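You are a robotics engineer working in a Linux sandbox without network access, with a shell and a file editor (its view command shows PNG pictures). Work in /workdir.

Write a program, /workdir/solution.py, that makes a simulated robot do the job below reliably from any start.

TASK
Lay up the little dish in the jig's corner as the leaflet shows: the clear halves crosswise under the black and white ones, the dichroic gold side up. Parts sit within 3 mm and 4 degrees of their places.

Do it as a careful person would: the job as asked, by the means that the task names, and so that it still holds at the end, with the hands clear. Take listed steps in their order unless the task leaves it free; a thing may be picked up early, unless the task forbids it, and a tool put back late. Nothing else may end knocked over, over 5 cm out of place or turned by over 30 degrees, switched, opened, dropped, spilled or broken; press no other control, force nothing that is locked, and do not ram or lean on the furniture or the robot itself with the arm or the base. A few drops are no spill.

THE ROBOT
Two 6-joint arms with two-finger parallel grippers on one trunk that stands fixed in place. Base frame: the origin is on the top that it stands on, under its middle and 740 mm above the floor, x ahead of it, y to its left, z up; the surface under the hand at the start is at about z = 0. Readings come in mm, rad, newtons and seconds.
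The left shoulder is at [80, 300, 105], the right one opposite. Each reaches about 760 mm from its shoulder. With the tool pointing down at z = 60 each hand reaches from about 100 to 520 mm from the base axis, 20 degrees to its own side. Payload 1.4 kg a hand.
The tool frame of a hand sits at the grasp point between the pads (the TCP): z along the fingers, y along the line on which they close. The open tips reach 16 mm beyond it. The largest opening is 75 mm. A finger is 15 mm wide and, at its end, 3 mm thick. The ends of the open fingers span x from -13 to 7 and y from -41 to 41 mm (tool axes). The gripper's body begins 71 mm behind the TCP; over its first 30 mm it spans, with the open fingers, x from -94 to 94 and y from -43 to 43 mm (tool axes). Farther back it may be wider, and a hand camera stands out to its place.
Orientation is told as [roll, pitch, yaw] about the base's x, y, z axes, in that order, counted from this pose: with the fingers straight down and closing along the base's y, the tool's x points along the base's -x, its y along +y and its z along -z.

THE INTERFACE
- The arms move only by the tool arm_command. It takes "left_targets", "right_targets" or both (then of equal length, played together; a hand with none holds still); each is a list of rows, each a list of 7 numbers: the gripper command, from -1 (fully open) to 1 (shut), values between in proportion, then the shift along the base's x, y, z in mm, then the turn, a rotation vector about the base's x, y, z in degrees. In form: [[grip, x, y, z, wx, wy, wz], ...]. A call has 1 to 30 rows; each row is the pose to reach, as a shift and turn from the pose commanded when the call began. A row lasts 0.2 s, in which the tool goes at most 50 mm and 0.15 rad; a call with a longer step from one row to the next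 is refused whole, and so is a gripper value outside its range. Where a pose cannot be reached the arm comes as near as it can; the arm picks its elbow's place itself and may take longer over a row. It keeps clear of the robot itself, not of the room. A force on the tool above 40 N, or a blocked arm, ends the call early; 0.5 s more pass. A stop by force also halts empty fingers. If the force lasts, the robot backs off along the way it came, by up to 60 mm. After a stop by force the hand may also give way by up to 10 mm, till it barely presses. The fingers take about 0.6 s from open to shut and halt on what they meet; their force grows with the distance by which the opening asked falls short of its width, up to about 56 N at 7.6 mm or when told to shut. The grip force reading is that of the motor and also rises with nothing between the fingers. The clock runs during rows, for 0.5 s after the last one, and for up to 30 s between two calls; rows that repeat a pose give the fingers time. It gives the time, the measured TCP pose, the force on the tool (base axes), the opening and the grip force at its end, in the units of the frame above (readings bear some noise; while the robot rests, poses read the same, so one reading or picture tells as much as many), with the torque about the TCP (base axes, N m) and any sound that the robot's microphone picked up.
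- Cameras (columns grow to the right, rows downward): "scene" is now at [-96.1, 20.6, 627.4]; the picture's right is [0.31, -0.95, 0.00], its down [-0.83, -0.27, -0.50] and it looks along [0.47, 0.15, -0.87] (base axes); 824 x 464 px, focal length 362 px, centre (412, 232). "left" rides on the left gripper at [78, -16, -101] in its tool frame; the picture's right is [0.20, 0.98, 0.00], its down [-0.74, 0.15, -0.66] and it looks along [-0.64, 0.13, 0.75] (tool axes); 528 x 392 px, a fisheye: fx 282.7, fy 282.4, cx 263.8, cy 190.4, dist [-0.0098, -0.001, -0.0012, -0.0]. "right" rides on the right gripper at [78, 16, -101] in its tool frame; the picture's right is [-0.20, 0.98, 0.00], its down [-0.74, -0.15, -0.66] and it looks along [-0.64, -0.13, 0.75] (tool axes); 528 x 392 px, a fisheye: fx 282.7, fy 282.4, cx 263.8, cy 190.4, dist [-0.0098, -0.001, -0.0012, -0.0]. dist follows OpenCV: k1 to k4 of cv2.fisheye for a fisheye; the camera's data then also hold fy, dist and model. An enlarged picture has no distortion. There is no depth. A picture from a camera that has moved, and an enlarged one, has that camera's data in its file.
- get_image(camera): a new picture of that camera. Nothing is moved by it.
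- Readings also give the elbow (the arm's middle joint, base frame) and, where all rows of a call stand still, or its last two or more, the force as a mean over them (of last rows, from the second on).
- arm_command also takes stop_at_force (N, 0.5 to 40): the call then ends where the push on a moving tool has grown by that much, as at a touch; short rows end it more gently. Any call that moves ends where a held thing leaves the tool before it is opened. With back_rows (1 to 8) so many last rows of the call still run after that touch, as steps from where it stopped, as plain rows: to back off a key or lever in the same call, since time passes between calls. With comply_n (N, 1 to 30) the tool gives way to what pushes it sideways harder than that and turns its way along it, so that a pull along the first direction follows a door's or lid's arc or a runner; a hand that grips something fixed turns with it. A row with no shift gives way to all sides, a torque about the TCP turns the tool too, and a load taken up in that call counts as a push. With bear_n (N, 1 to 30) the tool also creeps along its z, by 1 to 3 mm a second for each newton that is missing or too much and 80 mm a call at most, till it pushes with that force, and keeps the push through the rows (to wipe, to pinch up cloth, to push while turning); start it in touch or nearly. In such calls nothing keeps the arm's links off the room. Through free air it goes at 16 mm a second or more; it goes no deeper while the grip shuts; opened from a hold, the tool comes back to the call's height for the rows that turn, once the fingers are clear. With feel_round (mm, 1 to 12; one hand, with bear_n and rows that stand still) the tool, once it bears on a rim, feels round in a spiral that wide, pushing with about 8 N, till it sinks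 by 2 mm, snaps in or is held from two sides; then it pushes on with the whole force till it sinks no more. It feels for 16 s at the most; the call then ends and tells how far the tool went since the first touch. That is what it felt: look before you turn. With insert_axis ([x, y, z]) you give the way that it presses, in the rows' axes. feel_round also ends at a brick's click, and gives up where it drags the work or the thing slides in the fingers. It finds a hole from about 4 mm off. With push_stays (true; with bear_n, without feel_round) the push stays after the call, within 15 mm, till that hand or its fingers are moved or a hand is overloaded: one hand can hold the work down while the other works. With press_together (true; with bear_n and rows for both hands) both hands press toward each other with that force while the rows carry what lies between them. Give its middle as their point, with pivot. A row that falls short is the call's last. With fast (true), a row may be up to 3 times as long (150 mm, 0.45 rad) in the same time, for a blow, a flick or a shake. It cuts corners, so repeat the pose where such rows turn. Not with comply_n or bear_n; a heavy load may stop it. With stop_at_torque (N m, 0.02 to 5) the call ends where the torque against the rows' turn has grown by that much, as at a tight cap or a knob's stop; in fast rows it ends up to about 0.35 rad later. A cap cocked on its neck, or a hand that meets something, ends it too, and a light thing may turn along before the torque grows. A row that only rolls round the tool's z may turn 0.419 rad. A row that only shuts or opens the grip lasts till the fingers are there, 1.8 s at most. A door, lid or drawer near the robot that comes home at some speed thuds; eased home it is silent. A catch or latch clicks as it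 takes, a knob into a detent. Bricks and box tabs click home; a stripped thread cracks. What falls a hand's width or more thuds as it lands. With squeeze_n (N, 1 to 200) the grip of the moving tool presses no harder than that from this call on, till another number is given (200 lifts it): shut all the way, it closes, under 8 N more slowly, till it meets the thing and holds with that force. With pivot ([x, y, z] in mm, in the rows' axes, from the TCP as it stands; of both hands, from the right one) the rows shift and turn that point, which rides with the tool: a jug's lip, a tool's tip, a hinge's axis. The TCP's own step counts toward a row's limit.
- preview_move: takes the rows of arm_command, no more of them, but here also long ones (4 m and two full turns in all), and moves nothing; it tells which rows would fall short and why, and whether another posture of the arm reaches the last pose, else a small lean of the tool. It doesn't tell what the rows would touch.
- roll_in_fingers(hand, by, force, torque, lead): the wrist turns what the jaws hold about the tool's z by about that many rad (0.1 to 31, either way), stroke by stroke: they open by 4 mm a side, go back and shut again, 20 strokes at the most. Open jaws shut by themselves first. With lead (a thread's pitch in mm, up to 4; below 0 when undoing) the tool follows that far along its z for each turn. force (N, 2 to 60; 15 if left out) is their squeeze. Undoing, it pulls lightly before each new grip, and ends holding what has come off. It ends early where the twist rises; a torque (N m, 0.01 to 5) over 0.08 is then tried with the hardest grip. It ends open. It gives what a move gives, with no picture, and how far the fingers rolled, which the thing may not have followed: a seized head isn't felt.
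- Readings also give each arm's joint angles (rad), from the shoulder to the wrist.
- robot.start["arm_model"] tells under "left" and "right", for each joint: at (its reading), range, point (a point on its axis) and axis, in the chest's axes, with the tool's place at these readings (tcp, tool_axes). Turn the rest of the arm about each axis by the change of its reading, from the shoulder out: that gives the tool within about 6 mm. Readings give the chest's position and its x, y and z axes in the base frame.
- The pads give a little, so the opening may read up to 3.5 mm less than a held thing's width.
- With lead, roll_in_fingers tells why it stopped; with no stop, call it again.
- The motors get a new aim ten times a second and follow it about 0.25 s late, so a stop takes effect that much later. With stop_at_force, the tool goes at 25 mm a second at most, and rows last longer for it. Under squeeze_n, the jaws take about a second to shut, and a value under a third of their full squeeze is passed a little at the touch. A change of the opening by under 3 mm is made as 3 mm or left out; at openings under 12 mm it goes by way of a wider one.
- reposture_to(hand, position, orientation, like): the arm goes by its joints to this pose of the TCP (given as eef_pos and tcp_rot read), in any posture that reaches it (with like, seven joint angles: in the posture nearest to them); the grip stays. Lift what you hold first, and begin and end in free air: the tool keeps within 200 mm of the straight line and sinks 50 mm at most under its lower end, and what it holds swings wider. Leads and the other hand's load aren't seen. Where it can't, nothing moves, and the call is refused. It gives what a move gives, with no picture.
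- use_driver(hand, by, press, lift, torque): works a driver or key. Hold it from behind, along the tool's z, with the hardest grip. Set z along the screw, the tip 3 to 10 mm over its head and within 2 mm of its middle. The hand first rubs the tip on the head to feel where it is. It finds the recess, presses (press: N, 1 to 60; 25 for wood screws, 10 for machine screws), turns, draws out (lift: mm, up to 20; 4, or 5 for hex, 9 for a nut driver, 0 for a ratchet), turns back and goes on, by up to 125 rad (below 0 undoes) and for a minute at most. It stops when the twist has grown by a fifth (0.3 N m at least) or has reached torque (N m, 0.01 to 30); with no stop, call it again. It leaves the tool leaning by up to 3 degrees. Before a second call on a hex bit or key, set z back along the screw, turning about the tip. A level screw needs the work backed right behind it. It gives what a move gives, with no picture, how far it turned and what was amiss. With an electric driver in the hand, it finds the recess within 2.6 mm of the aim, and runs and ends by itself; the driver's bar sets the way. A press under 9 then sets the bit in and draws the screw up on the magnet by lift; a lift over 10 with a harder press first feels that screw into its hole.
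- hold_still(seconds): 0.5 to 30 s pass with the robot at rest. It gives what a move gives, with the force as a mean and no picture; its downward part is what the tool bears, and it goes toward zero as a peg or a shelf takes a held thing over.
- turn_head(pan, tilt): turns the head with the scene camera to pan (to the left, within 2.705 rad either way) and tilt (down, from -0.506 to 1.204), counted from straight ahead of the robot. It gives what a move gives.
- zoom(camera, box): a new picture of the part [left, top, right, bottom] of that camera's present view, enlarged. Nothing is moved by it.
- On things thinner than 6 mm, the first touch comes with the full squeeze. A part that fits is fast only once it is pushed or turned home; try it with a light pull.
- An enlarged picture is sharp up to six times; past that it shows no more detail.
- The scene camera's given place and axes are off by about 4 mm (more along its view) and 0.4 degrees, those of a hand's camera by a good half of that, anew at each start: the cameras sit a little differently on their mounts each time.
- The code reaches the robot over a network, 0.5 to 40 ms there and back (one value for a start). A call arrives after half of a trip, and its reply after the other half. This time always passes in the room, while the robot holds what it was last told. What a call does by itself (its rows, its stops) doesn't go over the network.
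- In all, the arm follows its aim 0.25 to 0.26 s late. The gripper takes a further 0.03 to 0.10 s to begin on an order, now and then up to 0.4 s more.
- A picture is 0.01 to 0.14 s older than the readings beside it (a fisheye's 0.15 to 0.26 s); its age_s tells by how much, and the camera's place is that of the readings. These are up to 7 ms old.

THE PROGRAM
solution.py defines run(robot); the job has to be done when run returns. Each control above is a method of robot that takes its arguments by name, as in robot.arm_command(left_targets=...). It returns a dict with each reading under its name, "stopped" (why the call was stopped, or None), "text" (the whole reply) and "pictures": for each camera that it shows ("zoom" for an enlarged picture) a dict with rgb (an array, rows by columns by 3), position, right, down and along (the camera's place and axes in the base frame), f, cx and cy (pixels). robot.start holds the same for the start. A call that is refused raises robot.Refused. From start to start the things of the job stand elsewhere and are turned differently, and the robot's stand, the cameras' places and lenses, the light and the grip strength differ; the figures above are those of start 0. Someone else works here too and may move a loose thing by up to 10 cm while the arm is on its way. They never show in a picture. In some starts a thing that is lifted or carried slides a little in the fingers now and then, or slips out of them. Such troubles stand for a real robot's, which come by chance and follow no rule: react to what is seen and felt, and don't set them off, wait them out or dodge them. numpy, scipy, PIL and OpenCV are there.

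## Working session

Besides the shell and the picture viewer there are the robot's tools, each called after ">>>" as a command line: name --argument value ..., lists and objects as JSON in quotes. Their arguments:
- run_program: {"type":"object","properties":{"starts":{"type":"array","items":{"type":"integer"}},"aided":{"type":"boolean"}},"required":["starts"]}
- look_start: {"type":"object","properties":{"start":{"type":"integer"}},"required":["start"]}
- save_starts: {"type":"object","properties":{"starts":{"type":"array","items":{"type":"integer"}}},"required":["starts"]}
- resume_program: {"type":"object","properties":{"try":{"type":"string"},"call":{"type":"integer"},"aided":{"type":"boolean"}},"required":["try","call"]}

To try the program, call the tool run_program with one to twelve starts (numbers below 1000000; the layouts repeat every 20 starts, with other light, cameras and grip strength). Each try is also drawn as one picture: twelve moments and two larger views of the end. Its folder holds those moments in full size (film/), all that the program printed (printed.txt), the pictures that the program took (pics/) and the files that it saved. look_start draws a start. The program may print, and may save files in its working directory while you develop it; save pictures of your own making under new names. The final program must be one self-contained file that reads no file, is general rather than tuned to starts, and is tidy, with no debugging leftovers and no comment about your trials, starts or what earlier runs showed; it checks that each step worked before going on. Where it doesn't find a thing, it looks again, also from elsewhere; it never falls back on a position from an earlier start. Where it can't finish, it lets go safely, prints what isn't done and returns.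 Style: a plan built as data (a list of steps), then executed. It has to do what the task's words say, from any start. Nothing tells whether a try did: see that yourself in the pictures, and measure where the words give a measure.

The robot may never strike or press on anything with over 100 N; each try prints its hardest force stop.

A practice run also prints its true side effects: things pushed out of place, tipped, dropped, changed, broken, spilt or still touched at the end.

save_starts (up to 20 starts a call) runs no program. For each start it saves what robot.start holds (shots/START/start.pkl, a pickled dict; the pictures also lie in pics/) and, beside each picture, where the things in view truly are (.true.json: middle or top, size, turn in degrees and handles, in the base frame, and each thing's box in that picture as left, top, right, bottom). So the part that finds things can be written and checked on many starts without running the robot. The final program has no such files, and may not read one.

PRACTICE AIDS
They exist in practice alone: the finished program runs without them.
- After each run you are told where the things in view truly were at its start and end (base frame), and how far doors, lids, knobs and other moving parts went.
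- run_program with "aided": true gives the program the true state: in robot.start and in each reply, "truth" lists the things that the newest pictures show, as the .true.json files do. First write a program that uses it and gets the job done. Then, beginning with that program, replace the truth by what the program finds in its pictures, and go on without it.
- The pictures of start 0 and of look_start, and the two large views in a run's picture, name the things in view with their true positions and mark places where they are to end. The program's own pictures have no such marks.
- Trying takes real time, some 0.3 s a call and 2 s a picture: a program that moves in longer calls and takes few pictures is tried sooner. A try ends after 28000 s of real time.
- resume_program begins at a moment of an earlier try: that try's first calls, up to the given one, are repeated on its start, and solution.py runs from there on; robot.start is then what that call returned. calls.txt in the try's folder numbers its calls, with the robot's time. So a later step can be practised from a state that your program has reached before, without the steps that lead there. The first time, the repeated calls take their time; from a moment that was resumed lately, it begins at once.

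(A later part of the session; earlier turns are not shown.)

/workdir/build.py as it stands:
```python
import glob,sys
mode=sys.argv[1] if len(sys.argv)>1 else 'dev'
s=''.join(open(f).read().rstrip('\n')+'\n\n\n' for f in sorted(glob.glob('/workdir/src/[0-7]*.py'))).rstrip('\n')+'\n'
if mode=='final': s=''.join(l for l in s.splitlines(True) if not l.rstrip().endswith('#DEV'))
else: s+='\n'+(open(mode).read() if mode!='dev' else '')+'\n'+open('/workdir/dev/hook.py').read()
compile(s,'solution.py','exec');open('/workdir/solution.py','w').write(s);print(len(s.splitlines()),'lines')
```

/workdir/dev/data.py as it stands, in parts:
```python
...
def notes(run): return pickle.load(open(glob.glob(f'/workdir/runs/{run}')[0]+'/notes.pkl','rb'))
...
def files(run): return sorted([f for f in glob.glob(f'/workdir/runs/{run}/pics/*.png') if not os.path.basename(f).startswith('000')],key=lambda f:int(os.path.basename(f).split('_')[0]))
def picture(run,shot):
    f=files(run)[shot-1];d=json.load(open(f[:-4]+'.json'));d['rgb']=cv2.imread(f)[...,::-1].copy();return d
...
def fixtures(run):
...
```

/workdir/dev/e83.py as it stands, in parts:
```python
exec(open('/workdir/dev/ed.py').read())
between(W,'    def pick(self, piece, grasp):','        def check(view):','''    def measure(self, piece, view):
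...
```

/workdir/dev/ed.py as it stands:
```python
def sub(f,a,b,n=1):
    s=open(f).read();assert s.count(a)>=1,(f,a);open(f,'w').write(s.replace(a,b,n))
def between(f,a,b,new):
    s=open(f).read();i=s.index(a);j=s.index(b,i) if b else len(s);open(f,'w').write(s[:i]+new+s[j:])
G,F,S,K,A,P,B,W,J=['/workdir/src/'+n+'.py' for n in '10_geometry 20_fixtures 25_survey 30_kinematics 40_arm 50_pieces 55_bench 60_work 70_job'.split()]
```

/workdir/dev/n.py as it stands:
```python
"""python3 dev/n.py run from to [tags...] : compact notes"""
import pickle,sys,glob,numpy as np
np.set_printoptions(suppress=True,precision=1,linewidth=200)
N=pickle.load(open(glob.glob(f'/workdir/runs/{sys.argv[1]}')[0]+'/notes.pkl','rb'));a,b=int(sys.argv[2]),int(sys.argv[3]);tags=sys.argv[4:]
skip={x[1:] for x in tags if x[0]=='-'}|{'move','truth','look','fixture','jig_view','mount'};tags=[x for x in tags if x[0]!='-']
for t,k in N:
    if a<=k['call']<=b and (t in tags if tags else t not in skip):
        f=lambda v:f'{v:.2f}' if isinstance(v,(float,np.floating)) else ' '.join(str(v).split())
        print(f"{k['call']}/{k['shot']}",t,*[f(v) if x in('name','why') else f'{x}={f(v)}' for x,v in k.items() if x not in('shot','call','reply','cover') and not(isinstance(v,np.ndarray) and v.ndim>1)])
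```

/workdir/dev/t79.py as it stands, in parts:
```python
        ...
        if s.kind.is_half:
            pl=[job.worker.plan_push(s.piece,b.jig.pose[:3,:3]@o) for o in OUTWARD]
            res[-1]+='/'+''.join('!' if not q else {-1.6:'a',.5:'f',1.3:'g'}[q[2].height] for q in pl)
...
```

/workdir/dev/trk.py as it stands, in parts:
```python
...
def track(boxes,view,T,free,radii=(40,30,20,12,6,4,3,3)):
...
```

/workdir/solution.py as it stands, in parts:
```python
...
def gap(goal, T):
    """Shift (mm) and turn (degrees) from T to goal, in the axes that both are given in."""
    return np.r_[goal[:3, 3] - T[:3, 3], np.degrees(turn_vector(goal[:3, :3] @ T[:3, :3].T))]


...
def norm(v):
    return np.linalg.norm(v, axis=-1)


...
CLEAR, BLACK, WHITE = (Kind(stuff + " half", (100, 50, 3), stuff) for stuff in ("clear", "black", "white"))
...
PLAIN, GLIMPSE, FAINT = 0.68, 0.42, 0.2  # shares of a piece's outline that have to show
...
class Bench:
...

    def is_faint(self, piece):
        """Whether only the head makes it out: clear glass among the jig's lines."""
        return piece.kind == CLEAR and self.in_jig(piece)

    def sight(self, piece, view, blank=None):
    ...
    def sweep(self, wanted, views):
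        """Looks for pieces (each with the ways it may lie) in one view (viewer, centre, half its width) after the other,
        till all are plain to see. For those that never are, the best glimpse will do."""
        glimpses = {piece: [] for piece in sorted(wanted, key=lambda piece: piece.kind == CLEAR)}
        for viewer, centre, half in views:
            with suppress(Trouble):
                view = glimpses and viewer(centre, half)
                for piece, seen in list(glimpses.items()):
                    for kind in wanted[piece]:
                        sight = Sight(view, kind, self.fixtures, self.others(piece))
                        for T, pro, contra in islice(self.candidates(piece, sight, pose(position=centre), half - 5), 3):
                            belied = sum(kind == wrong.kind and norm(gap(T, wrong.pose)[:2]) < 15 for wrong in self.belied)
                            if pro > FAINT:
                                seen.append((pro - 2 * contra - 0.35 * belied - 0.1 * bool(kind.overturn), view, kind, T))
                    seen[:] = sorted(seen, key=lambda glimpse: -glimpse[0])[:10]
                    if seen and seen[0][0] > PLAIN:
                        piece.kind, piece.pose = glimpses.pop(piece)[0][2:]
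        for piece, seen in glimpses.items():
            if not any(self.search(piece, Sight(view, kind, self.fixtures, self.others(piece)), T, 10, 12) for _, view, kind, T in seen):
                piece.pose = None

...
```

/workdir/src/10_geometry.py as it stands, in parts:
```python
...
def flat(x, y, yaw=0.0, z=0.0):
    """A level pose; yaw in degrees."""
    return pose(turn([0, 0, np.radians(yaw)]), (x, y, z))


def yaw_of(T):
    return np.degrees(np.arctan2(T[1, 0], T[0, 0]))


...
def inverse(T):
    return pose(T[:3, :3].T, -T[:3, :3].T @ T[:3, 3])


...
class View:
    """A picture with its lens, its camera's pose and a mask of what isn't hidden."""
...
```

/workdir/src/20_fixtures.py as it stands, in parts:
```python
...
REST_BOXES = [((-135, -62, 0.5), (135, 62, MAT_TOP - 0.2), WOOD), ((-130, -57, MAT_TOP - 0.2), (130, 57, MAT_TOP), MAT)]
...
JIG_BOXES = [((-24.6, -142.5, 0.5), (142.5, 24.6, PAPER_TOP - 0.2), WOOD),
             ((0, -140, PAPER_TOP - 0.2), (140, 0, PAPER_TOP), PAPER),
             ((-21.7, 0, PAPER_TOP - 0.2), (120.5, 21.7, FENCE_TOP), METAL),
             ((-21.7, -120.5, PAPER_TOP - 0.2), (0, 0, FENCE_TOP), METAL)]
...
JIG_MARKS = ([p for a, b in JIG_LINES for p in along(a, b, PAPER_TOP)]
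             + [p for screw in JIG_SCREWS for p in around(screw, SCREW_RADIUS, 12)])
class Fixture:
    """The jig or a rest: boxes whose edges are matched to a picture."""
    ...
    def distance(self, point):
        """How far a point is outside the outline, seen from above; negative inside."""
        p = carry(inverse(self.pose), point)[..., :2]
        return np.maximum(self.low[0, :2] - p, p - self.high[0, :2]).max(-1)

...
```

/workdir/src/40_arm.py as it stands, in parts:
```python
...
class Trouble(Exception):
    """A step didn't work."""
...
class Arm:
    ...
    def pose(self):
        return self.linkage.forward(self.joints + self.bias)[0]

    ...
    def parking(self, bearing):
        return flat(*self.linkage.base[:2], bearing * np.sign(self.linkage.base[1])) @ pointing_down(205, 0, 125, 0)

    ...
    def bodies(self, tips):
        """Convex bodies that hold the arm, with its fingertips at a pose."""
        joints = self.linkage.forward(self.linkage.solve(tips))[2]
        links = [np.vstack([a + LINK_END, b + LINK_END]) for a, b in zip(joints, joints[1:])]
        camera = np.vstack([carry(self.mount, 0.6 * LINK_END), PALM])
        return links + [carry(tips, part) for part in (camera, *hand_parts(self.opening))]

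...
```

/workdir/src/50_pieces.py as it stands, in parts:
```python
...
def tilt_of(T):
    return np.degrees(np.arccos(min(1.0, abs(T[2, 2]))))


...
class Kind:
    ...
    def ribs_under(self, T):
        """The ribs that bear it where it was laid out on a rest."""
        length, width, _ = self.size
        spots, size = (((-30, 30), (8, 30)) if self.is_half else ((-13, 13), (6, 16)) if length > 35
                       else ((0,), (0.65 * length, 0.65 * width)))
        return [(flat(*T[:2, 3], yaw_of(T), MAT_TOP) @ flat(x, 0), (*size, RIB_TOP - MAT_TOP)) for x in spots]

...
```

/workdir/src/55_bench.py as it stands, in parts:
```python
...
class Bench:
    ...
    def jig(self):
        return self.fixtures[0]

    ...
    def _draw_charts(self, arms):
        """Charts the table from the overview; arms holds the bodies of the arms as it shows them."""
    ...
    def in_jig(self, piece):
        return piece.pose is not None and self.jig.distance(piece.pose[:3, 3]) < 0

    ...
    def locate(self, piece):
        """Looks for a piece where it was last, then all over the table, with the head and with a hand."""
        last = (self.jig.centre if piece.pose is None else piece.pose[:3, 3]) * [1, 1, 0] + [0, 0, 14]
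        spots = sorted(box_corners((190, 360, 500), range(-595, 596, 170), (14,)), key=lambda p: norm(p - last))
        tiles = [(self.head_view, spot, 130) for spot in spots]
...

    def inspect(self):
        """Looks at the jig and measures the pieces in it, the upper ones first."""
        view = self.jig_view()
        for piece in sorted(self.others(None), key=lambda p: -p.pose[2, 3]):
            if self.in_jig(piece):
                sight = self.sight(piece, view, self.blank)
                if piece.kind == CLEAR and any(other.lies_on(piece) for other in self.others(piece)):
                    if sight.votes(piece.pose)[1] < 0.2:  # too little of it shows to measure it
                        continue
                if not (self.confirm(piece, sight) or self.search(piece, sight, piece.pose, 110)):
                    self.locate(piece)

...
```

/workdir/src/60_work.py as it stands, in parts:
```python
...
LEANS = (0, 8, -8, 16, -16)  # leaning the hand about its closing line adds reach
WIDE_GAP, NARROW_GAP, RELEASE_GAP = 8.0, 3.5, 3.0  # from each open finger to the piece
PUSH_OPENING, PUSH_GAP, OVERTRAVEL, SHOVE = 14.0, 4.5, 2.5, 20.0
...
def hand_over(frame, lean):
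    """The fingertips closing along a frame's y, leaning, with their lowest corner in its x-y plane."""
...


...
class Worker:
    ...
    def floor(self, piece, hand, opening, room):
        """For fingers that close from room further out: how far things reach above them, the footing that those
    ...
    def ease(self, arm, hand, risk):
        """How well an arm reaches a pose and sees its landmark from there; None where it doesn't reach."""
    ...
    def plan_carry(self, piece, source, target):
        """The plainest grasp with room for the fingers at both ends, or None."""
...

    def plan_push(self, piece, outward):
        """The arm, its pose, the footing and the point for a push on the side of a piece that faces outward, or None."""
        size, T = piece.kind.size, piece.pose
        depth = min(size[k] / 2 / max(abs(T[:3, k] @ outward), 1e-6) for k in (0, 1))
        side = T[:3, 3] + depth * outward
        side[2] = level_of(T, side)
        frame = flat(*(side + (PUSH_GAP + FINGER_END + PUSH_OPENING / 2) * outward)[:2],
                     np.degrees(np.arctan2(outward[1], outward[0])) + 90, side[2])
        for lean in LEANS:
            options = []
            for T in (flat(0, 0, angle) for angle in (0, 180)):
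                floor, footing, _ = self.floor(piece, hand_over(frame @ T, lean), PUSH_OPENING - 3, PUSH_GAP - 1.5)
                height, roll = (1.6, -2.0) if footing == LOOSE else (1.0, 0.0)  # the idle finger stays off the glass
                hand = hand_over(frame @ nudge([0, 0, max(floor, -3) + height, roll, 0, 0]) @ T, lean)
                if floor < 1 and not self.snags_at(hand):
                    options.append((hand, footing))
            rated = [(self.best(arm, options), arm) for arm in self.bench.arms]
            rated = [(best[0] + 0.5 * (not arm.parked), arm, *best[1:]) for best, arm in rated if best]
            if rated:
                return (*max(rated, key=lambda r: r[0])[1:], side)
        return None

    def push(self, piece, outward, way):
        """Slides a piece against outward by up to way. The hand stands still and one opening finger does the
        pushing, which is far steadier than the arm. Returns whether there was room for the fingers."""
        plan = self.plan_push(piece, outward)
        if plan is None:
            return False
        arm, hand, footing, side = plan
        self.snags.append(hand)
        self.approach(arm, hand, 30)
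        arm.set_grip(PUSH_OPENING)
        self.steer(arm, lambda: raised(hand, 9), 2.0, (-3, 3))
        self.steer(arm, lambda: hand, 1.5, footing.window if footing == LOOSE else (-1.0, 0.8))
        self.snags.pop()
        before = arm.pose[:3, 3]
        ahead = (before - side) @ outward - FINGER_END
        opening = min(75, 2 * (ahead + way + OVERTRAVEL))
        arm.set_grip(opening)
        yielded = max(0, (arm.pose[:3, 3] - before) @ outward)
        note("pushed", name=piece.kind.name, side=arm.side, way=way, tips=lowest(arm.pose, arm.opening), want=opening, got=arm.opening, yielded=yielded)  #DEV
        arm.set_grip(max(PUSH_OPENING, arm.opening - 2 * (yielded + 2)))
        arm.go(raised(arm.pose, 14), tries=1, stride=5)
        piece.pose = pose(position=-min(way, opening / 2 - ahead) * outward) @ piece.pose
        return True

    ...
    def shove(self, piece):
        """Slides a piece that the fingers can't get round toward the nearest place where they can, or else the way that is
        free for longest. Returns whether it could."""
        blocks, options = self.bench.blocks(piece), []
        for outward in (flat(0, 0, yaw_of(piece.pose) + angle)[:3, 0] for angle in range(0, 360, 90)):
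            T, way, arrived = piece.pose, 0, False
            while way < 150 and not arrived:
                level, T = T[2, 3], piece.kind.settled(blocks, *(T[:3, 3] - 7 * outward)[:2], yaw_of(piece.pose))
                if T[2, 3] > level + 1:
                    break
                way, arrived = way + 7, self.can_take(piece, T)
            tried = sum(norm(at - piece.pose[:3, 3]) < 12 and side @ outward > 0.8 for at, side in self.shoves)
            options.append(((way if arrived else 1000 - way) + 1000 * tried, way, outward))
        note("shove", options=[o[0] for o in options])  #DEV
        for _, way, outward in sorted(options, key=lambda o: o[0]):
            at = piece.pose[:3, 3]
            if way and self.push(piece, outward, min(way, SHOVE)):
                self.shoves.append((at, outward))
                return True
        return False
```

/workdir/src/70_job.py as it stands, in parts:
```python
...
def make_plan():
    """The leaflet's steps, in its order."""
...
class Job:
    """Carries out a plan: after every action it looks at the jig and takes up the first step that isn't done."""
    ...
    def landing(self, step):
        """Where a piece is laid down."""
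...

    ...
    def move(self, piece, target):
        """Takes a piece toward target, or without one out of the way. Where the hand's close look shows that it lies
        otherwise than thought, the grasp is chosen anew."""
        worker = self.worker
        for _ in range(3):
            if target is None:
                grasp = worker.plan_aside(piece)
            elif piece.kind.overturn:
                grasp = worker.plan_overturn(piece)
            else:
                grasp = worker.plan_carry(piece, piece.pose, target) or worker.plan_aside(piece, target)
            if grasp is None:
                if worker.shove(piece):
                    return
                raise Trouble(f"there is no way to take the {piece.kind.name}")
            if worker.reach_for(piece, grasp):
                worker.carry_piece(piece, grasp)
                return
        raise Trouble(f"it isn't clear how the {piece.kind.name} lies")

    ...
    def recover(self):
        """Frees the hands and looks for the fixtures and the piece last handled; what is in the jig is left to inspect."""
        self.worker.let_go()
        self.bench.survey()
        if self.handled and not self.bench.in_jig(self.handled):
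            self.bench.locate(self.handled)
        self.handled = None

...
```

```bash
cd /workdir && grep -n "shove" -B3 -A3 src_bak_038/70_job.py | head -30; cat > dev/t83.py <<'EOF'
exec(open('/workdir/dev/data.py').read())
st=pickle.load(open(sorted(glob.glob('/workdir/shots/*/start.pkl'))[0],'rb'))
class R: start=st
def note(tag,**k):
    if tag in('grasp','shove'): print('   ',tag,k)
def state(run,done):
    stock=[k for t,k in notes(run) if t=='stock'][0]
    job=Job(R,make_plan());b=job.bench
    b.fixtures=[Fixture('jig',JIG_BOXES,stock['fixtures'][0],JIG_MARKS)]+[Fixture('rest',REST_BOXES,T) for T in stock['fixtures'][1:]]
    for pc,(n,T) in zip(b.pieces,stock['pieces']): pc.pose=T
    for rest in b.fixtures[1:]:
        rest.ribs=[(inverse(rest.pose)@w,s) for pc in b.pieces if rest.distance(pc.pose[:3,3])<0 for w,s in pc.kind.ribs_under(pc.pose)]
    sh=next(i for i,f in enumerate(files(run)) if 'scene' in f)+1;b.overview=View(picture(run,sh))
    b._draw_charts([x for a in b.arms for x in a.bodies(a.parking(20))])
    for s in job.plan[:done]: s.piece.pose=b.jig.pose@flat(*s.place)
    return job,b,job.worker
if __name__=='__main__' and len(sys.argv)==1:
    run='040_start553';job,b,w=state(run,3);s=job.plan[3];p=s.piece
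    p.pose=[k for t,k in notes(run) if t=='confirm' and k['name']=='white half'][-1]['pose']
    print((inverse(b.jig.pose)@p.pose).round(2),tilt_of(p.pose))
    for shift in (0,15,-15,30,-30):
        for a in (0,180):
            row=[]
            for lean in LEANS:
                h=hand_over(p.pose@flat(0,0,a)@flat(shift,0,0),lean);f,ft,tight=w.floor(p,h,50,NARROW_GAP)
                row.append(f'{f:.1f}{"t" if tight else ""}/'+''.join('-' if w.ease(arm,h,2) is None else 'y' for arm in b.arms))
            print(shift,a,row)
    for a in range(0,360,90): print(a,w.plan_push(p,flat(0,0,yaw_of(p.pose)+a)[:3,0]) is not None)
    print(w.plan_carry(p,p.pose,job.landing(s)))
EOF
python3 dev/t83.py
```

```text
129-                grasp = worker.plan_carry(piece, piece.pose, target) or worker.plan_aside(piece, target)
130-            if grasp:
131-                worker.carry_piece(piece, grasp)
132:            elif not worker.shove(piece):
133-                raise Trouble(f"there is no way to take the {piece.kind.name}")
134-            self.handled = None
135-
[[ -0.05  -1.     0.   127.93]
 [  1.    -0.05   0.   -49.88]
 [ -0.     0.     1.    11.99]
 [  0.     0.     0.     1.  ]] 0.09018805176791345
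0 0 ['3.0/-y', '3.0/-y', '3.0/-y', '3.1/-y', '3.1/-y']
0 180 ['3.0/--', '3.1/--', '3.0/--', '3.1/--', '3.0/--']
15 0 ['3.0/-y', '3.1/-y', '3.0/-y', '3.1/-y', '3.1/-y']
15 180 ['3.0/--', '3.0/--', '3.0/--', '3.1/--', '3.0/--']
-15 0 ['3.0/-y', '3.0/-y', '3.0/-y', '3.1/-y', '3.0/-y']
-15 180 ['3.0/--', '3.1/--', '3.0/--', '3.1/--', '3.1/--']
30 0 ['3.0/-y', '3.1/-y', '3.0/-y', '3.2/-y', '3.1/-y']
30 180 ['2.9/--', '3.0/--', '3.0/--', '3.1/--', '3.0/--']
-30 0 ['2.9/-y', '3.0/-y', '3.0/-y', '3.1/-y', '3.0/-y']
-30 180 ['3.0/--', '3.1/--', '3.0/--', '3.2/--', '3.1/--']
0 False
90 False
180 True
270 True
None
```

```bash
cd /workdir && python3 - <<'EOF'
exec(open('/workdir/dev/ed.py').read())
sub(W,'''    def plan_push(self, piece, outward):
        """The arm, its pose, the footing and the point for a push on the side of a piece that faces outward, or None."""''','''    def plan_push(self, piece, outward, aside):
        """The arm, its pose, the footing and the point for a push on the side of a piece that faces outward, aside from
        that side's middle; or None."""''')
sub(W,'''        side = T[:3, 3] + depth * outward
''','''        side = T[:3, 3] + depth * outward + aside * np.cross((0, 0, 1), outward)
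''')
sub(W,'def push(self, piece, outward, way):','def push(self, piece, outward, way, aside=0.0):')
sub(W,'plan = self.plan_push(piece, outward)','plan = self.plan_push(piece, outward, aside)')
sub(W,'''        for _, way, outward in sorted(options, key=lambda o: o[0]):
            at = piece.pose[:3, 3]
            if way and self.push(piece, outward, min(way, SHOVE)):
''','''        for (_, way, outward), aside in product(sorted(options, key=lambda o: o[0]), (0, 0.3, -0.3)):
            at = piece.pose[:3, 3]
            if way and self.push(piece, outward, min(way, SHOVE), aside * piece.kind.size[1]):
''')
sub(J,'''                if worker.shove(piece):
                    return
                raise Trouble(f"there is no way to take the {piece.kind.name}")
''','''                if not worker.shove(piece):
                    raise Trouble(f"there is no way to take the {piece.kind.name}")
                self.bench.track(piece)
                return
''')
sub(J,'''        """Frees the hands and looks for the fixtures and the piece last handled; what is in the jig is left to inspect."""''','''        """Frees the hands and looks for the fixtures and the piece last handled."""''')
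sub(J,'''        if self.handled and not self.bench.in_jig(self.handled):
            self.bench.locate(self.handled)
''','''        if self.handled:
            self.bench.track(self.handled)
''')
sub(B,'''    def inspect(self):''','''    def track(self, piece):
        """Looks for a piece that may have moved, unless it is in the jig and so left to inspect."""
        if not self.in_jig(piece):
            self.locate(piece)

    def inspect(self):''')
EOF
sed -i 's/w.plan_push(p,flat(0,0,yaw_of(p.pose)+a)\[:3,0\]) is not None/[w.plan_push(p,flat(0,0,yaw_of(p.pose)+a)[:3,0],x) is not None for x in (0,15,-15)]/' dev/t83.py; python3 dev/t83.py | tail -5; cat dev/x8.py; python3 dev/n.py 040_start550 0 9000 TROUBLE grasp gripped pushed shove | cut -c1-170 | head -40
```

```text
0 [False, False, True]
90 [False, False, False]
180 [True, True, True]
270 [True, True, True]
None
# practice only: lets go of pieces in mid-carry to exercise the recovery
CHANCE={True:.75,False:.12};RNG=[None];DONE=set()
_cmd=Arm._command
def _drop(self,rows,first_grip=None,**o):
    if RNG[0] is None: RNG[0]=np.random.default_rng(int(abs(self.robot.start['left_eef_pos'][0]*1000+self.robot.start['pictures']['scene']['position'][0]*777))+SEED)
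    rows=np.array(rows,float)
    if self.load and id(self.load.piece) not in DONE and norm(rows[-1,:2])>100 and len(rows)>7:
        DONE.add(id(self.load.piece))
        if RNG[0].random()<CHANCE[self.load.piece.kind.is_half]:
            k=int(RNG[0].integers(1,len(rows)-2));op=float(np.clip(1-(self.load.width+14)/37.5,-1,1))
            rr=[[self.grip if i<k else op,*map(float,r)] for i,r in enumerate(rows[:k+3])]
            note('INJECT',name=self.load.piece.kind.name,row=k,of=len(rows))
            self.robot.arm_command(**{self.side+'_targets':rr});rows=np.zeros((4,6))
    return _cmd(self,rows,first_grip,**o)
Arm._command=_drop
SEED=11
_ex=Job.execute
def _execute(self):
    _ex(self)
    for _ in range(3):
        bad=next(iter(self.undone()),None)
        if bad is None or bad.kind.is_half: return
        note('GIVEUP',name=bad.kind.name);print('GAVE UP',bad.kind.name);self.plan.remove(bad)
        self.bench.take_stock=self.bench.survey;_ex(self)
Job.execute=_execute
27/19 grasp clear half side=left shift=0 angle=0 gap=8.00 lean=0 risk=0 foot=-1.60 at=[375.3 449.8 19. ] to=[357. 197.1 12. ]
38/22 gripped clear half opening=49.60 off=[0.6 0.3 2.6] tips=-4.15
41/22 TROUBLE the clear half slipped out of the fingers
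106/57 grasp clear half side=left shift=0 angle=0 gap=3.50 lean=0 risk=0 foot=1.30 at=[367.7 360.3 22. ] to=[357. 197.1 12. ]
125/62 gripped clear half opening=44.90 off=[ 0.5 1.2 -0.3] tips=1.64
138/65 gripped clear half opening=45.10 off=[1.7 0.3 0.2] tips=1.11
152/69 gripped clear half opening=45.10 off=[-0.8 1. -0.8] tips=2.11
154/69 TROUBLE the fingers missed the clear half
214/104 grasp clear half side=left shift=0 angle=0 gap=3.50 lean=0 risk=0 foot=1.30 at=[363.3 368.4 22. ] to=[357. 197.1 12. ]
231/109 gripped clear half opening=44.90 off=[ 0.1 0.9 -1.2] tips=2.53
244/112 gripped clear half opening=44.90 off=[-1.2 0.5 -0.4] tips=1.73
258/115 gripped clear half opening=44.90 off=[ 0.2 0.4 -0.4] tips=1.69
260/115 TROUBLE the fingers missed the clear half
322/150 grasp clear half side=left shift=15 angle=0 gap=3.50 lean=0 risk=0 foot=1.30 at=[364.3 369.7 22. ] to=[357. 197.1 12. ]
337/154 gripped clear half opening=44.80 off=[ 0.7 -0.4 -0.6] tips=1.92
350/158 gripped clear half opening=49.10 off=[-0.5 0.4 0.4] tips=0.86
351/158 TROUBLE the clear half slipped out of the fingers
413/193 grasp clear half side=left shift=0 angle=0 gap=3.50 lean=0 risk=0 foot=1.30 at=[356.5 376. 22. ] to=[357. 197.1 12. ]
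432/198 gripped clear half opening=45.80 off=[-0.6 0.3 -0.5] tips=1.83
448/202 gripped clear half opening=44.90 off=[ 1.4 0. -0.2] tips=1.53
467/207 gripped clear half opening=45.10 off=[-0.3 -0. 0.4] tips=0.86
469/207 TROUBLE the fingers missed the clear half
529/242 grasp clear half side=left shift=15 angle=0 gap=3.50 lean=0 risk=0 foot=1.30 at=[357. 376.1 22. ] to=[357. 197.1 12. ]
548/247 gripped clear half opening=43.50 off=[0. 1.4 0.4] tips=0.93
562/251 gripped clear half opening=49.40 off=[-0.2 0.5 1. ] tips=0.31
563/251 TROUBLE the clear half slipped out of the fingers
624/286 grasp clear half side=left shift=0 angle=0 gap=3.50 lean=0 risk=0 foot=1.30 at=[349. 384.2 22. ] to=[357. 197.1 12. ]
639/290 gripped clear half opening=44.70 off=[ 0.3 -1.4 -0.5] tips=1.77
652/293 gripped clear half opening=44.70 off=[-0.8 1. 0.7] tips=0.60
666/297 gripped clear half opening=44.80 off=[ 0.3 -0.6 0.9] tips=0.38
668/297 TROUBLE the fingers missed the clear half
729/332 grasp clear half side=left shift=15 angle=0 gap=3.50 lean=0 risk=0 foot=1.30 at=[349.5 384.7 22. ] to=[357. 197.1 12. ]
749/337 gripped clear half opening=44.90 off=[ 1.3 1.7 -0.2] tips=1.50
762/340 gripped clear half opening=44.90 off=[0.1 0.6 0.4] tips=0.93
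780/344 gripped clear half opening=49.10 off=[ 1.2 -0.8 3.2] tips=-1.90
782/344 TROUBLE the clear half slipped out of the fingers
844/379 grasp clear half side=left shift=0 angle=0 gap=8.00 lean=-16 risk=0 foot=-1.60 at=[353. 331.3 20. ] to=[357. 197.1 12. ]
864/385 gripped clear half opening=44.90 off=[-0.5 1. -1.4] tips=-0.38
868/386 TROUBLE the clear half isn't where it was
932/421 grasp clear half side=left shift=0 angle=0 gap=8.00 lean=0 risk=0 foot=-1.60 at=[350.1 327.4 18.6] to=[357. 197.1 12. ]
```

```bash
cd /workdir && python3 - <<'EOF'
exec(open('/workdir/dev/ed.py').read())
sub(B,'''    def is_faint(self, piece):
        """Whether only the head makes it out: clear glass among the jig's lines."""
        return piece.kind == CLEAR and self.in_jig(piece)
''','''    def times_belied(self, kind, T):
        return sum(kind == wrong.kind and norm(gap(T, wrong.pose)[:2]) < 15 for wrong in self.belied)

    def is_faint(self, piece):
        """Whether only the head makes it out: clear glass among the jig's lines, or where the head has found it time and again."""
        return piece.kind == CLEAR and (self.in_jig(piece) or self.times_belied(CLEAR, piece.pose) > 2)
''')
sub(B,'''                            belied = sum(kind == wrong.kind and norm(gap(T, wrong.pose)[:2]) < 15 for wrong in self.belied)
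                            if pro > FAINT:
                                seen.append((pro - 2 * contra - 0.35 * belied - 0.1 * bool(kind.overturn), view, kind, T))
''','''                            doubt = 2 * contra + 0.35 * self.times_belied(kind, T) + 0.1 * bool(kind.overturn)
                            if pro > FAINT:
                                seen.append((pro - doubt, view, kind, T))
''')
EOF
sed -i 's/b.jig.pose\[:3,:3\]@o) for o/b.jig.pose[:3,:3]@o,0) for o/' dev/t79.py; timeout 500 python3 dev/t79.py > dev/plans_c.txt; diff dev/plans_a.txt dev/plans_c.txt | head -20; python3 build.py final && cp solution.py final_041.py && python3 -m pyflakes solution.py; rm -rf src_bak_041; cp -r src src_bak_041; python3 build.py dev/x8.py
```

```text
1,16c1
< 0 l0/ff l0/ff l0/ga l0/aa l0 l0 l8 l0 via l-16
< 1 l0/ff l0/ff l0/ga r0/aa r16 r8 r16 r8 r0 r0
< 2 l0/ff l0/ff l0/ga r0/aa r8 r0 r0 r0 r0 r0
< 3 l0/ff l0/ff l0/ga l0/aa l0 l0 l0 l0 l-8 l0
< 4 l0/ff l0/ff l0/ga l0/aa l0 l0 l16 l16 r-8 r0
< 5 l0/ff l0/ff l0/ga r0/aa r8 r0 r0 r0R2 r0 r-8
< 6 l0/ff l0/ff l0/ga r0/aa r8 r0 r8 r0 r0 r0
< 7 r0/ff r0/ff r0/ga r0/aa r0 r0 r0 r0 r0 r0
< 8 l0/ff l0/ff l0/ga r0/aa r16 r8 r16 r8 r0 r0
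< 9 l0/ff l0/ff l0/ga r0/aa r16 r8 r16 r8 r0 r0
< 10 l0/ff l0/ff l0/ga l0/aa l0 l0 l8 l0 via l0
< 11 l0/ff l0/ff l0/ga l0/aa l0 l0 l16 l0 via l-16
< 12 l0/ff l0/ff l0/ga r0/aa r8 r0 r0 r0 r0 r0
< 13 r0/ff r0/ff r0/ga r0/aa r0 r0 r0 r0 r0 r0
< 14 l0/ff l0/ff l0/ga r0/aa r8 r0 r8 r0 r0 r0
< 15 l0/ff l0/ff l0/ga r0/aa r8 r0 r0 r0R2 r0 r-16
---
> 19 l0/ff l0/ff l0/ga l0/aa l0 l0 l16 l16 r-16 r-8
18d2
1999 lines
2072 lines
python3.13: No module named pyflakes
```

>>> run_program --starts '[541,545,553,555,559]' --aided true

```text
start 541: the program ran to its end; ended at 997 s after 690 calls; force stops 0; side effects: none; picture: runs/041_start541/film.png
truly, at the start (base frame, mm): clear glass half middle [318.0, 377.0, 21.0], turned -84.0 degrees; clear glass half middle [327.0, 287.0, 21.0], turned -84.0 degrees; black glass half middle [337.0, 198.0, 21.0], turned -84.0 degrees; white glass half middle [281.0, -171.0, 21.0], turned -66.0 degrees; broad dichroic bar middle [342.0, -234.0, 21.0], turned -66.0 degrees; slim dichroic bar middle [287.0, -259.0, 21.0], turned -66.0 degrees; dichroic oblong middle [371.0, -298.0, 21.0], turned -66.0 degrees; little dichroic square middle [316.0, -322.0, 21.0], turned -66.0 degrees; turquoise frit pebble middle [394.0, -349.0, 23.0], turned -66.0 degrees; turquoise frit pebble middle [339.0, -373.0, 23.0], turned -66.0 degrees; ribbed sheet rest middle [327.0, 287.0, 10.0], turned -84.0 degrees; ribbed offcut rest middle [322.0, -263.0, 10.0], turned -66.0 degrees; sealed aqua frit jar middle [630.0, -370.0, 48.0], turned -102.0 degrees; sealed ivory frit jar middle [660.0, -470.0, 48.0], turned -82.0 degrees; lay-up leaflet middle [607.0, 8.0, 133.0], turned -106.0 degrees
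truly, at the end (base frame, mm): clear glass half middle [315.0, 50.0, 14.0], turned -180.0 degrees; clear glass half middle [365.0, 50.0, 14.0], turned -180.0 degrees; black glass half middle [340.0, 75.0, 17.0], turned -90.0 degrees; white glass half middle [340.0, 25.0, 17.0], turned 90.0 degrees; broad dichroic bar middle [376.0, 77.0, 20.0], turned 90.0 degrees; slim dichroic bar middle [301.0, 77.0, 20.0], turned 90.0 degrees; dichroic oblong middle [349.0, 76.0, 20.0], turned 90.0 degrees; little dichroic square middle [320.0, 75.0, 20.0], turned -90.0 degrees; turquoise frit pebble middle [366.0, 26.0, 22.0], turned -14.0 degrees; turquoise frit pebble middle [314.0, 26.0, 22.0], turned -42.0 degrees; ribbed offcut rest middle [322.0, -263.0, 10.0], turned -66.0 degrees; ribbed sheet rest middle [327.0, 287.0, 10.0], turned -84.0 degrees; sealed aqua frit jar middle [630.0, -370.0, 48.0], turned -102.0 degrees; sealed ivory frit jar middle [660.0, -470.0, 48.0], turned -82.0 degrees
Starting over with this step: the clear half slipped out of the fingers.
Starting over with this step: the clear half slipped out of the fingers.
Starting over with this step: the white half slipped out of the fingers.
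Starting over with this step: the hand doesn't come to its place.
Starting over with this step: the white half has moved.
The dish is laid up.

start 545: the program ran to its end; ended at 770 s after 517 calls; force stops 0; side effects: none; picture: runs/041_start545/film.png
truly, at the start (base frame, mm): clear glass half middle [371.0, 321.0, 21.0], turned -88.0 degrees; clear glass half middle [374.0, 231.0, 21.0], turned -88.0 degrees; black glass half middle [376.0, 141.0, 21.0], turned -88.0 degrees; white glass half middle [285.0, -200.0, 21.0], turned -115.0 degrees; broad dichroic bar middle [278.0, -287.0, 21.0], turned -115.0 degrees; slim dichroic bar middle [224.0, -261.0, 21.0], turned -115.0 degrees; dichroic oblong middle [249.0, -350.0, 21.0], turned -115.0 degrees; little dichroic square middle [194.0, -325.0, 21.0], turned -115.0 degrees; turquoise frit pebble middle [225.0, -401.0, 23.0], turned -115.0 degrees; ribbed sheet rest middle [374.0, 231.0, 10.0], turned -88.0 degrees; ribbed offcut rest middle [243.0, -290.0, 10.0], turned -115.0 degrees; sealed aqua frit jar middle [630.0, -420.0, 48.0], turned -102.0 degrees; lay-up leaflet middle [610.0, 84.0, 133.0], turned -85.0 degrees; sealed ivory frit jar middle [660.0, -520.0, 48.0], turned -82.0 degrees
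truly, at the end (base frame, mm): clear glass half middle [315.0, 0.0, 14.0], turned -180.0 degrees; clear glass half middle [365.0, 0.0, 14.0], turned 180.0 degrees; black glass half middle [340.0, 25.0, 17.0], turned -90.0 degrees; white glass half middle [340.0, -25.0, 17.0], turned -90.0 degrees; broad dichroic bar middle [376.0, 26.0, 20.0], turned -90.0 degrees; slim dichroic bar middle [302.0, 25.0, 20.0], turned -90.0 degrees; dichroic oblong middle [348.0, 26.0, 20.0], turned -90.0 degrees; little dichroic square middle [322.0, 26.0, 20.0], turned 180.0 degrees; turquoise frit pebble middle [365.0, -25.0, 22.0], turned -25.0 degrees; turquoise frit pebble middle [315.0, -26.0, 22.0], turned 96.0 degrees; ribbed offcut rest middle [243.0, -290.0, 10.0], turned -115.0 degrees; ribbed sheet rest middle [374.0, 231.0, 10.0], turned -88.0 degrees; sealed aqua frit jar middle [630.0, -420.0, 48.0], turned -102.0 degrees; sealed ivory frit jar middle [660.0, -520.0, 48.0], turned -82.0 degrees; lay-up leaflet middle [610.0, 84.0, 133.0], turned -85.0 degrees
Starting over with this step: the clear half slipped out of the fingers.
Starting over with this step: the black half slipped out of the fingers.
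Starting over with this step: the white half slipped out of the fingers.
The dish is laid up.

start 553: the program ran to its end; ended at 904 s after 641 calls; force stops 0; side effects: none; picture: runs/041_start553/film.png
truly, at the start (base frame, mm): clear glass half middle [223.0, 87.0, 21.0], turned -103.0 degrees; clear glass half middle [202.0, 0.0, 21.0], turned -103.0 degrees; black glass half middle [181.0, -88.0, 21.0], turned -103.0 degrees; white glass half middle [303.0, -376.0, 21.0], turned -80.0 degrees; broad dichroic bar middle [347.0, -452.0, 21.0], turned -80.0 degrees; slim dichroic bar middle [288.0, -462.0, 21.0], turned -80.0 degrees; dichroic oblong middle [359.0, -521.0, 21.0], turned -80.0 degrees; little dichroic square middle [300.0, -531.0, 21.0], turned -80.0 degrees; turquoise frit pebble middle [369.0, -576.0, 23.0], turned -80.0 degrees; turquoise frit pebble middle [310.0, -586.0, 23.0], turned -80.0 degrees; ribbed offcut rest middle [320.0, -475.0, 10.0], turned -80.0 degrees; ribbed sheet rest middle [202.0, 0.0, 10.0], turned -103.0 degrees; sealed aqua frit jar middle [630.0, -620.0, 48.0], turned -102.0 degrees
truly, at the end (base frame, mm): clear glass half middle [315.0, -200.0, 14.0], turned 0.0 degrees; clear glass half middle [365.0, -200.0, 14.0], turned -180.0 degrees; black glass half middle [340.0, -175.0, 17.0], turned 90.0 degrees; white glass half middle [340.0, -226.0, 17.0], turned -90.0 degrees; broad dichroic bar middle [375.0, -176.0, 20.0], turned -90.0 degrees; slim dichroic bar middle [301.0, -176.0, 20.0], turned 90.0 degrees; dichroic oblong middle [349.0, -176.0, 20.0], turned -90.0 degrees; little dichroic square middle [322.0, -175.0, 20.0], turned -90.0 degrees; turquoise frit pebble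 middle [365.0, -225.0, 22.0], turned -20.0 degrees; turquoise frit pebble middle [314.0, -225.0, 22.0], turned 15.0 degrees; ribbed offcut rest middle [320.0, -475.0, 10.0], turned -80.0 degrees; lay-up leaflet middle [573.0, -312.0, 133.0], turned -100.0 degrees; ribbed sheet rest middle [202.0, 0.0, 10.0], turned -103.0 degrees
Starting over with this step: the clear half slipped out of the fingers.
Starting over with this step: the clear half slipped out of the fingers.
Starting over with this step: the black half slipped out of the fingers.
Starting over with this step: the white half slipped out of the fingers.
Starting over with this step: the pebble slipped out of the fingers.
The dish is laid up.

start 555: the program ran to its end; ended at 2160 s after 1059 calls; force stops 0; side effects: none; picture: runs/041_start555/film.png
truly, at the start (base frame, mm): clear glass half middle [299.0, 339.0, 21.0], turned -117.0 degrees; clear glass half middle [258.0, 259.0, 21.0], turned -117.0 degrees; black glass half middle [218.0, 179.0, 21.0], turned -117.0 degrees; white glass half middle [234.0, -157.0, 21.0], turned -99.0 degrees; broad dichroic bar middle [250.0, -243.0, 21.0], turned -99.0 degrees; slim dichroic bar middle [191.0, -234.0, 21.0], turned -99.0 degrees; dichroic oblong middle [239.0, -312.0, 21.0], turned -99.0 degrees; little dichroic square middle [180.0, -303.0, 21.0], turned -99.0 degrees; turquoise frit pebble middle [231.0, -368.0, 23.0], turned -99.0 degrees; ribbed sheet rest middle [258.0, 259.0, 10.0], turned -117.0 degrees; ribbed offcut rest middle [218.0, -256.0, 10.0], turned -99.0 degrees; sealed aqua frit jar middle [630.0, -420.0, 48.0], turned -102.0 degrees; lay-up leaflet middle [545.0, -4.0, 133.0], turned -85.0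 degrees; sealed ivory frit jar middle [660.0, -520.0, 48.0], turned -82.0 degrees
truly, at the end (base frame, mm): clear glass half middle [315.0, 0.0, 14.0], turned 180.0 degrees; clear glass half middle [365.0, 0.0, 14.0], turned -180.0 degrees; black glass half middle [340.0, 25.0, 17.0], turned -90.0 degrees; white glass half middle [465.0, -119.0, 2.0], turned -84.0 degrees; broad dichroic bar middle [245.0, -244.0, 21.0], turned -97.0 degrees; slim dichroic bar middle [186.0, -237.0, 21.0], turned -98.0 degrees; dichroic oblong middle [236.0, -314.0, 21.0], turned -97.0 degrees; little dichroic square middle [177.0, -306.0, 21.0], turned -97.0 degrees; turquoise frit pebble middle [229.0, -369.0, 23.0], turned -97.0 degrees; turquoise frit pebble middle [170.0, -362.0, 23.0], turned -97.0 degrees; ribbed sheet rest middle [257.0, 262.0, 10.0], turned -118.0 degrees; ribbed offcut rest middle [213.0, -259.0, 10.0], turned -97.0 degrees; sealed aqua frit jar middle [630.0, -420.0, 48.0], turned -102.0 degrees
Starting over with this step: the clear half slipped out of the fingers.
Starting over with this step: the clear half slipped out of the fingers.
Starting over with this step: the black half slipped out of the fingers.
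Starting over with this step: something is under the fingers.
Starting over with this step: there is no way to take the black half.
Starting over with this step: the white half slipped out of the fingers.
Starting over with this step: the hand doesn't come to its place.
Starting over with this step: the hand doesn't come to its place.
Starting over with this step: the white half can't be found.
Not in place: white half, broad bar, slim bar, oblong, square, pebble, pebble.

start 559: the program ran to its end; ended at 2762 s after 1454 calls; force stops 0; side effects: none; picture: runs/041_start559/film.png
truly, at the start (base frame, mm): clear glass half middle [309.0, 497.0, 21.0], turned -108.0 degrees; clear glass half middle [281.0, 411.0, 21.0], turned -108.0 degrees; black glass half middle [252.0, 326.0, 21.0], turned -108.0 degrees; white glass half middle [176.0, -10.0, 21.0], turned -78.0 degrees; broad dichroic bar middle [222.0, -84.0, 21.0], turned -78.0 degrees; slim dichroic bar middle [164.0, -97.0, 21.0], turned -78.0 degrees; dichroic oblong middle [237.0, -153.0, 21.0], turned -78.0 degrees; little dichroic square middle [178.0, -165.0, 21.0], turned -78.0 degrees; turquoise frit pebble middle [249.0, -208.0, 23.0], turned -78.0 degrees; turquoise frit pebble middle [190.0, -220.0, 23.0], turned -78.0 degrees; ribbed sheet rest middle [281.0, 411.0, 10.0], turned -108.0 degrees; sealed aqua frit jar middle [630.0, -270.0, 48.0], turned -102.0 degrees; lay-up leaflet middle [558.0, 99.0, 133.0], turned -86.0 degrees; sealed ivory frit jar middle [660.0, -370.0, 48.0], turned -82.0 degrees; ribbed offcut rest middle [197.0, -108.0, 10.0], turned -78.0 degrees
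truly, at the end (base frame, mm): clear glass half middle [315.0, 150.0, 14.0], turned 0.0 degrees; clear glass half middle [365.0, 150.0, 14.0], turned 180.0 degrees; black glass half middle [123.0, 278.0, 2.0], turned -101.0 degrees; white glass half middle [176.0, -10.0, 21.0], turned -78.0 degrees; broad dichroic bar middle [222.0, -84.0, 21.0], turned -78.0 degrees; slim dichroic bar middle [164.0, -97.0, 21.0], turned -78.0 degrees; dichroic oblong middle [237.0, -153.0, 21.0], turned -78.0 degrees; little dichroic square middle [178.0, -165.0, 21.0], turned -78.0 degrees; turquoise frit pebble middle [249.0, -208.0, 23.0], turned -78.0 degrees; turquoise frit pebble middle [190.0, -220.0, 23.0], turned -78.0 degrees; ribbed sheet rest middle [281.0, 411.0, 10.0], turned -108.0 degrees; ribbed offcut rest middle [197.0, -108.0, 10.0], turned -78.0 degrees; lay-up leaflet middle [558.0, 99.0, 133.0], turned -86.0 degrees; sealed aqua frit jar middle [630.0, -270.0, 48.0], turned -102.0 degrees; sealed ivory frit jar middle [660.0, -370.0, 48.0], turned -82.0 degrees
Starting over with this step: the clear half slipped out of the fingers.
Starting over with this step: the black half slipped out of the fingers.
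Starting over with this step: the black half isn't where it was.
Starting over with this step: something is under the fingers.
Starting over with this step: the fingers missed the black half.
Not in place: black half, white half, broad bar, slim bar, oblong, square, pebble, pebble.
```

```bash
cd /workdir && cp final_041.py solution.py && grep -c "note(\|PEEK\|#DEV\|INJECT\|open(" solution.py; awk 'length>140' solution.py | wc -l; for d in runs/041_start* runs/038_start*; do echo $d $(stat -c %y $d/pics/000_scene.png $d/film.png | cut -c12-19); done; ls runs/*/pics/00[5-6]*.png -l --time-style=+%T | grep "041_" | awk '{print $6,$7}'; nproc; uptime
```

```text
0
0
runs/041_start541 00:00:00 00:00:00
runs/041_start545 00:00:00 00:00:00
runs/041_start553 00:00:00 00:00:00
runs/041_start555 00:00:00 00:00:00
runs/041_start559 00:00:00 00:00:00
runs/038_start462 00:00:00 00:00:00
runs/038_start463 00:00:00 00:00:00
runs/038_start464 00:00:00 00:00:00
runs/038_start468 00:00:00 00:00:00
runs/038_start470 00:00:00 00:00:00
runs/038_start471 00:00:00 00:00:00
runs/038_start474 00:00:00 00:00:00
runs/038_start476 00:00:00 00:00:00
runs/038_start477 00:00:00 00:00:00
runs/038_start494 00:00:00 00:00:00
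runs/038_start506 00:00:00 00:00:00
runs/038_start520 00:00:00 00:00:00
00:00:00 runs/041_start541/pics/005_right.png
00:00:00 runs/041_start541/pics/006_scene.png
00:00:00 runs/041_start545/pics/005_right.png
00:00:00 runs/041_start545/pics/006_scene.png
00:00:00 runs/041_start553/pics/005_right.png
00:00:00 runs/041_start553/pics/006_scene.png
00:00:00 runs/041_start555/pics/005_right.png
00:00:00 runs/041_start555/pics/006_scene.png
00:00:00 runs/041_start559/pics/005_right.png
00:00:00 runs/041_start559/pics/006_scene.png
2
 19:00:18 up 22:31,  0 users,  load average: 0.03, 0.20, 0.44
```

>>> run_program --starts '[581,602]'

```text
start 581: the program ran to its end; ended at 627 s after 462 calls; force stops 0; side effects: none; picture: runs/042_start581/film.png
truly, at the start (base frame, mm): clear glass half middle [318.0, 377.0, 21.0], turned -84.0 degrees; clear glass half middle [327.0, 287.0, 21.0], turned -84.0 degrees; black glass half middle [337.0, 198.0, 21.0], turned -84.0 degrees; white glass half middle [281.0, -171.0, 21.0], turned -66.0 degrees; broad dichroic bar middle [342.0, -234.0, 21.0], turned -66.0 degrees; slim dichroic bar middle [287.0, -259.0, 21.0], turned -66.0 degrees; dichroic oblong middle [371.0, -298.0, 21.0], turned -66.0 degrees; little dichroic square middle [316.0, -322.0, 21.0], turned -66.0 degrees; turquoise frit pebble middle [394.0, -349.0, 23.0], turned -66.0 degrees; turquoise frit pebble middle [339.0, -373.0, 23.0], turned -66.0 degrees; ribbed sheet rest middle [327.0, 287.0, 10.0], turned -84.0 degrees; ribbed offcut rest middle [322.0, -263.0, 10.0], turned -66.0 degrees; sealed aqua frit jar middle [630.0, -370.0, 48.0], turned -102.0 degrees; sealed ivory frit jar middle [660.0, -470.0, 48.0], turned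 -82.0 degrees; lay-up leaflet middle [607.0, 8.0, 133.0], turned -106.0 degrees
truly, at the end (base frame, mm): clear glass half middle [315.0, 50.0, 14.0], turned -180.0 degrees; clear glass half middle [365.0, 50.0, 14.0], turned -180.0 degrees; black glass half middle [340.0, 75.0, 17.0], turned -90.0 degrees; white glass half middle [340.0, 25.0, 17.0], turned -90.0 degrees; broad dichroic bar middle [376.0, 76.0, 20.0], turned 90.0 degrees; slim dichroic bar middle [302.0, 75.0, 20.0], turned 90.0 degrees; dichroic oblong middle [350.0, 76.0, 20.0], turned 90.0 degrees; little dichroic square middle [321.0, 74.0, 20.0], turned -89.0 degrees; turquoise frit pebble middle [366.0, 25.0, 22.0], turned -6.0 degrees; turquoise frit pebble middle [315.0, 27.0, 22.0], turned -38.0 degrees; ribbed offcut rest middle [322.0, -263.0, 10.0], turned -66.0 degrees; ribbed sheet rest middle [327.0, 287.0, 10.0], turned -84.0 degrees; sealed aqua frit jar middle [630.0, -370.0, 48.0], turned -102.0 degrees; sealed ivory frit jar middle [660.0, -470.0, 48.0], turned -82.0 degrees
The dish is laid up.

start 602: the program ran to its end; ended at 569 s after 415 calls; force stops 0; side effects: none; picture: runs/042_start602/film.png
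truly, at the start (base frame, mm): clear glass half middle [275.0, 374.0, 21.0], turned -62.0 degrees; clear glass half middle [318.0, 295.0, 21.0], turned -62.0 degrees; black glass half middle [360.0, 215.0, 21.0], turned -62.0 degrees; white glass half middle [225.0, -157.0, 21.0], turned -84.0 degrees; broad dichroic bar middle [263.0, -235.0, 21.0], turned -84.0 degrees; slim dichroic bar middle [204.0, -242.0, 21.0], turned -84.0 degrees; dichroic oblong middle [271.0, -305.0, 21.0], turned -84.0 degrees; little dichroic square middle [211.0, -311.0, 21.0], turned -84.0 degrees; turquoise frit pebble middle [277.0, -360.0, 23.0], turned -84.0 degrees; turquoise frit pebble middle [217.0, -367.0, 23.0], turned -84.0 degrees; ribbed sheet rest middle [318.0, 295.0, 10.0], turned -62.0 degrees; ribbed offcut rest middle [235.0, -256.0, 10.0], turned -84.0 degrees; sealed aqua frit jar middle [630.0, -420.0, 48.0], turned -102.0 degrees; lay-up leaflet middle [561.0, 3.0, 133.0], turned -90.0 degrees; sealed ivory frit jar middle [660.0, -520.0, 48.0], turned -82.0 degrees
truly, at the end (base frame, mm): clear glass half middle [315.0, 0.0, 14.0], turned 180.0 degrees; clear glass half middle [365.0, 0.0, 14.0], turned 180.0 degrees; black glass half middle [340.0, 25.0, 17.0], turned -90.0 degrees; white glass half middle [340.0, -26.0, 17.0], turned -90.0 degrees; broad dichroic bar middle [376.0, 25.0, 20.0], turned 90.0 degrees; slim dichroic bar middle [302.0, 24.0, 20.0], turned 90.0 degrees; dichroic oblong middle [349.0, 26.0, 20.0], turned -90.0 degrees; little dichroic square middle [321.0, 26.0, 20.0], turned -179.0 degrees; turquoise frit pebble middle [366.0, -25.0, 22.0], turned -22.0 degrees; turquoise frit pebble middle [315.0, -25.0, 22.0], turned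 -83.0 degrees; ribbed sheet rest middle [318.0, 295.0, 10.0], turned -62.0 degrees; ribbed offcut rest middle [235.0, -256.0, 10.0], turned -84.0 degrees; sealed aqua frit jar middle [630.0, -420.0, 48.0], turned -102.0 degrees; sealed ivory frit jar middle [660.0, -520.0, 48.0], turned -82.0 degrees
Starting over with this step: the white half slipped out of the fingers.
The dish is laid up.
```

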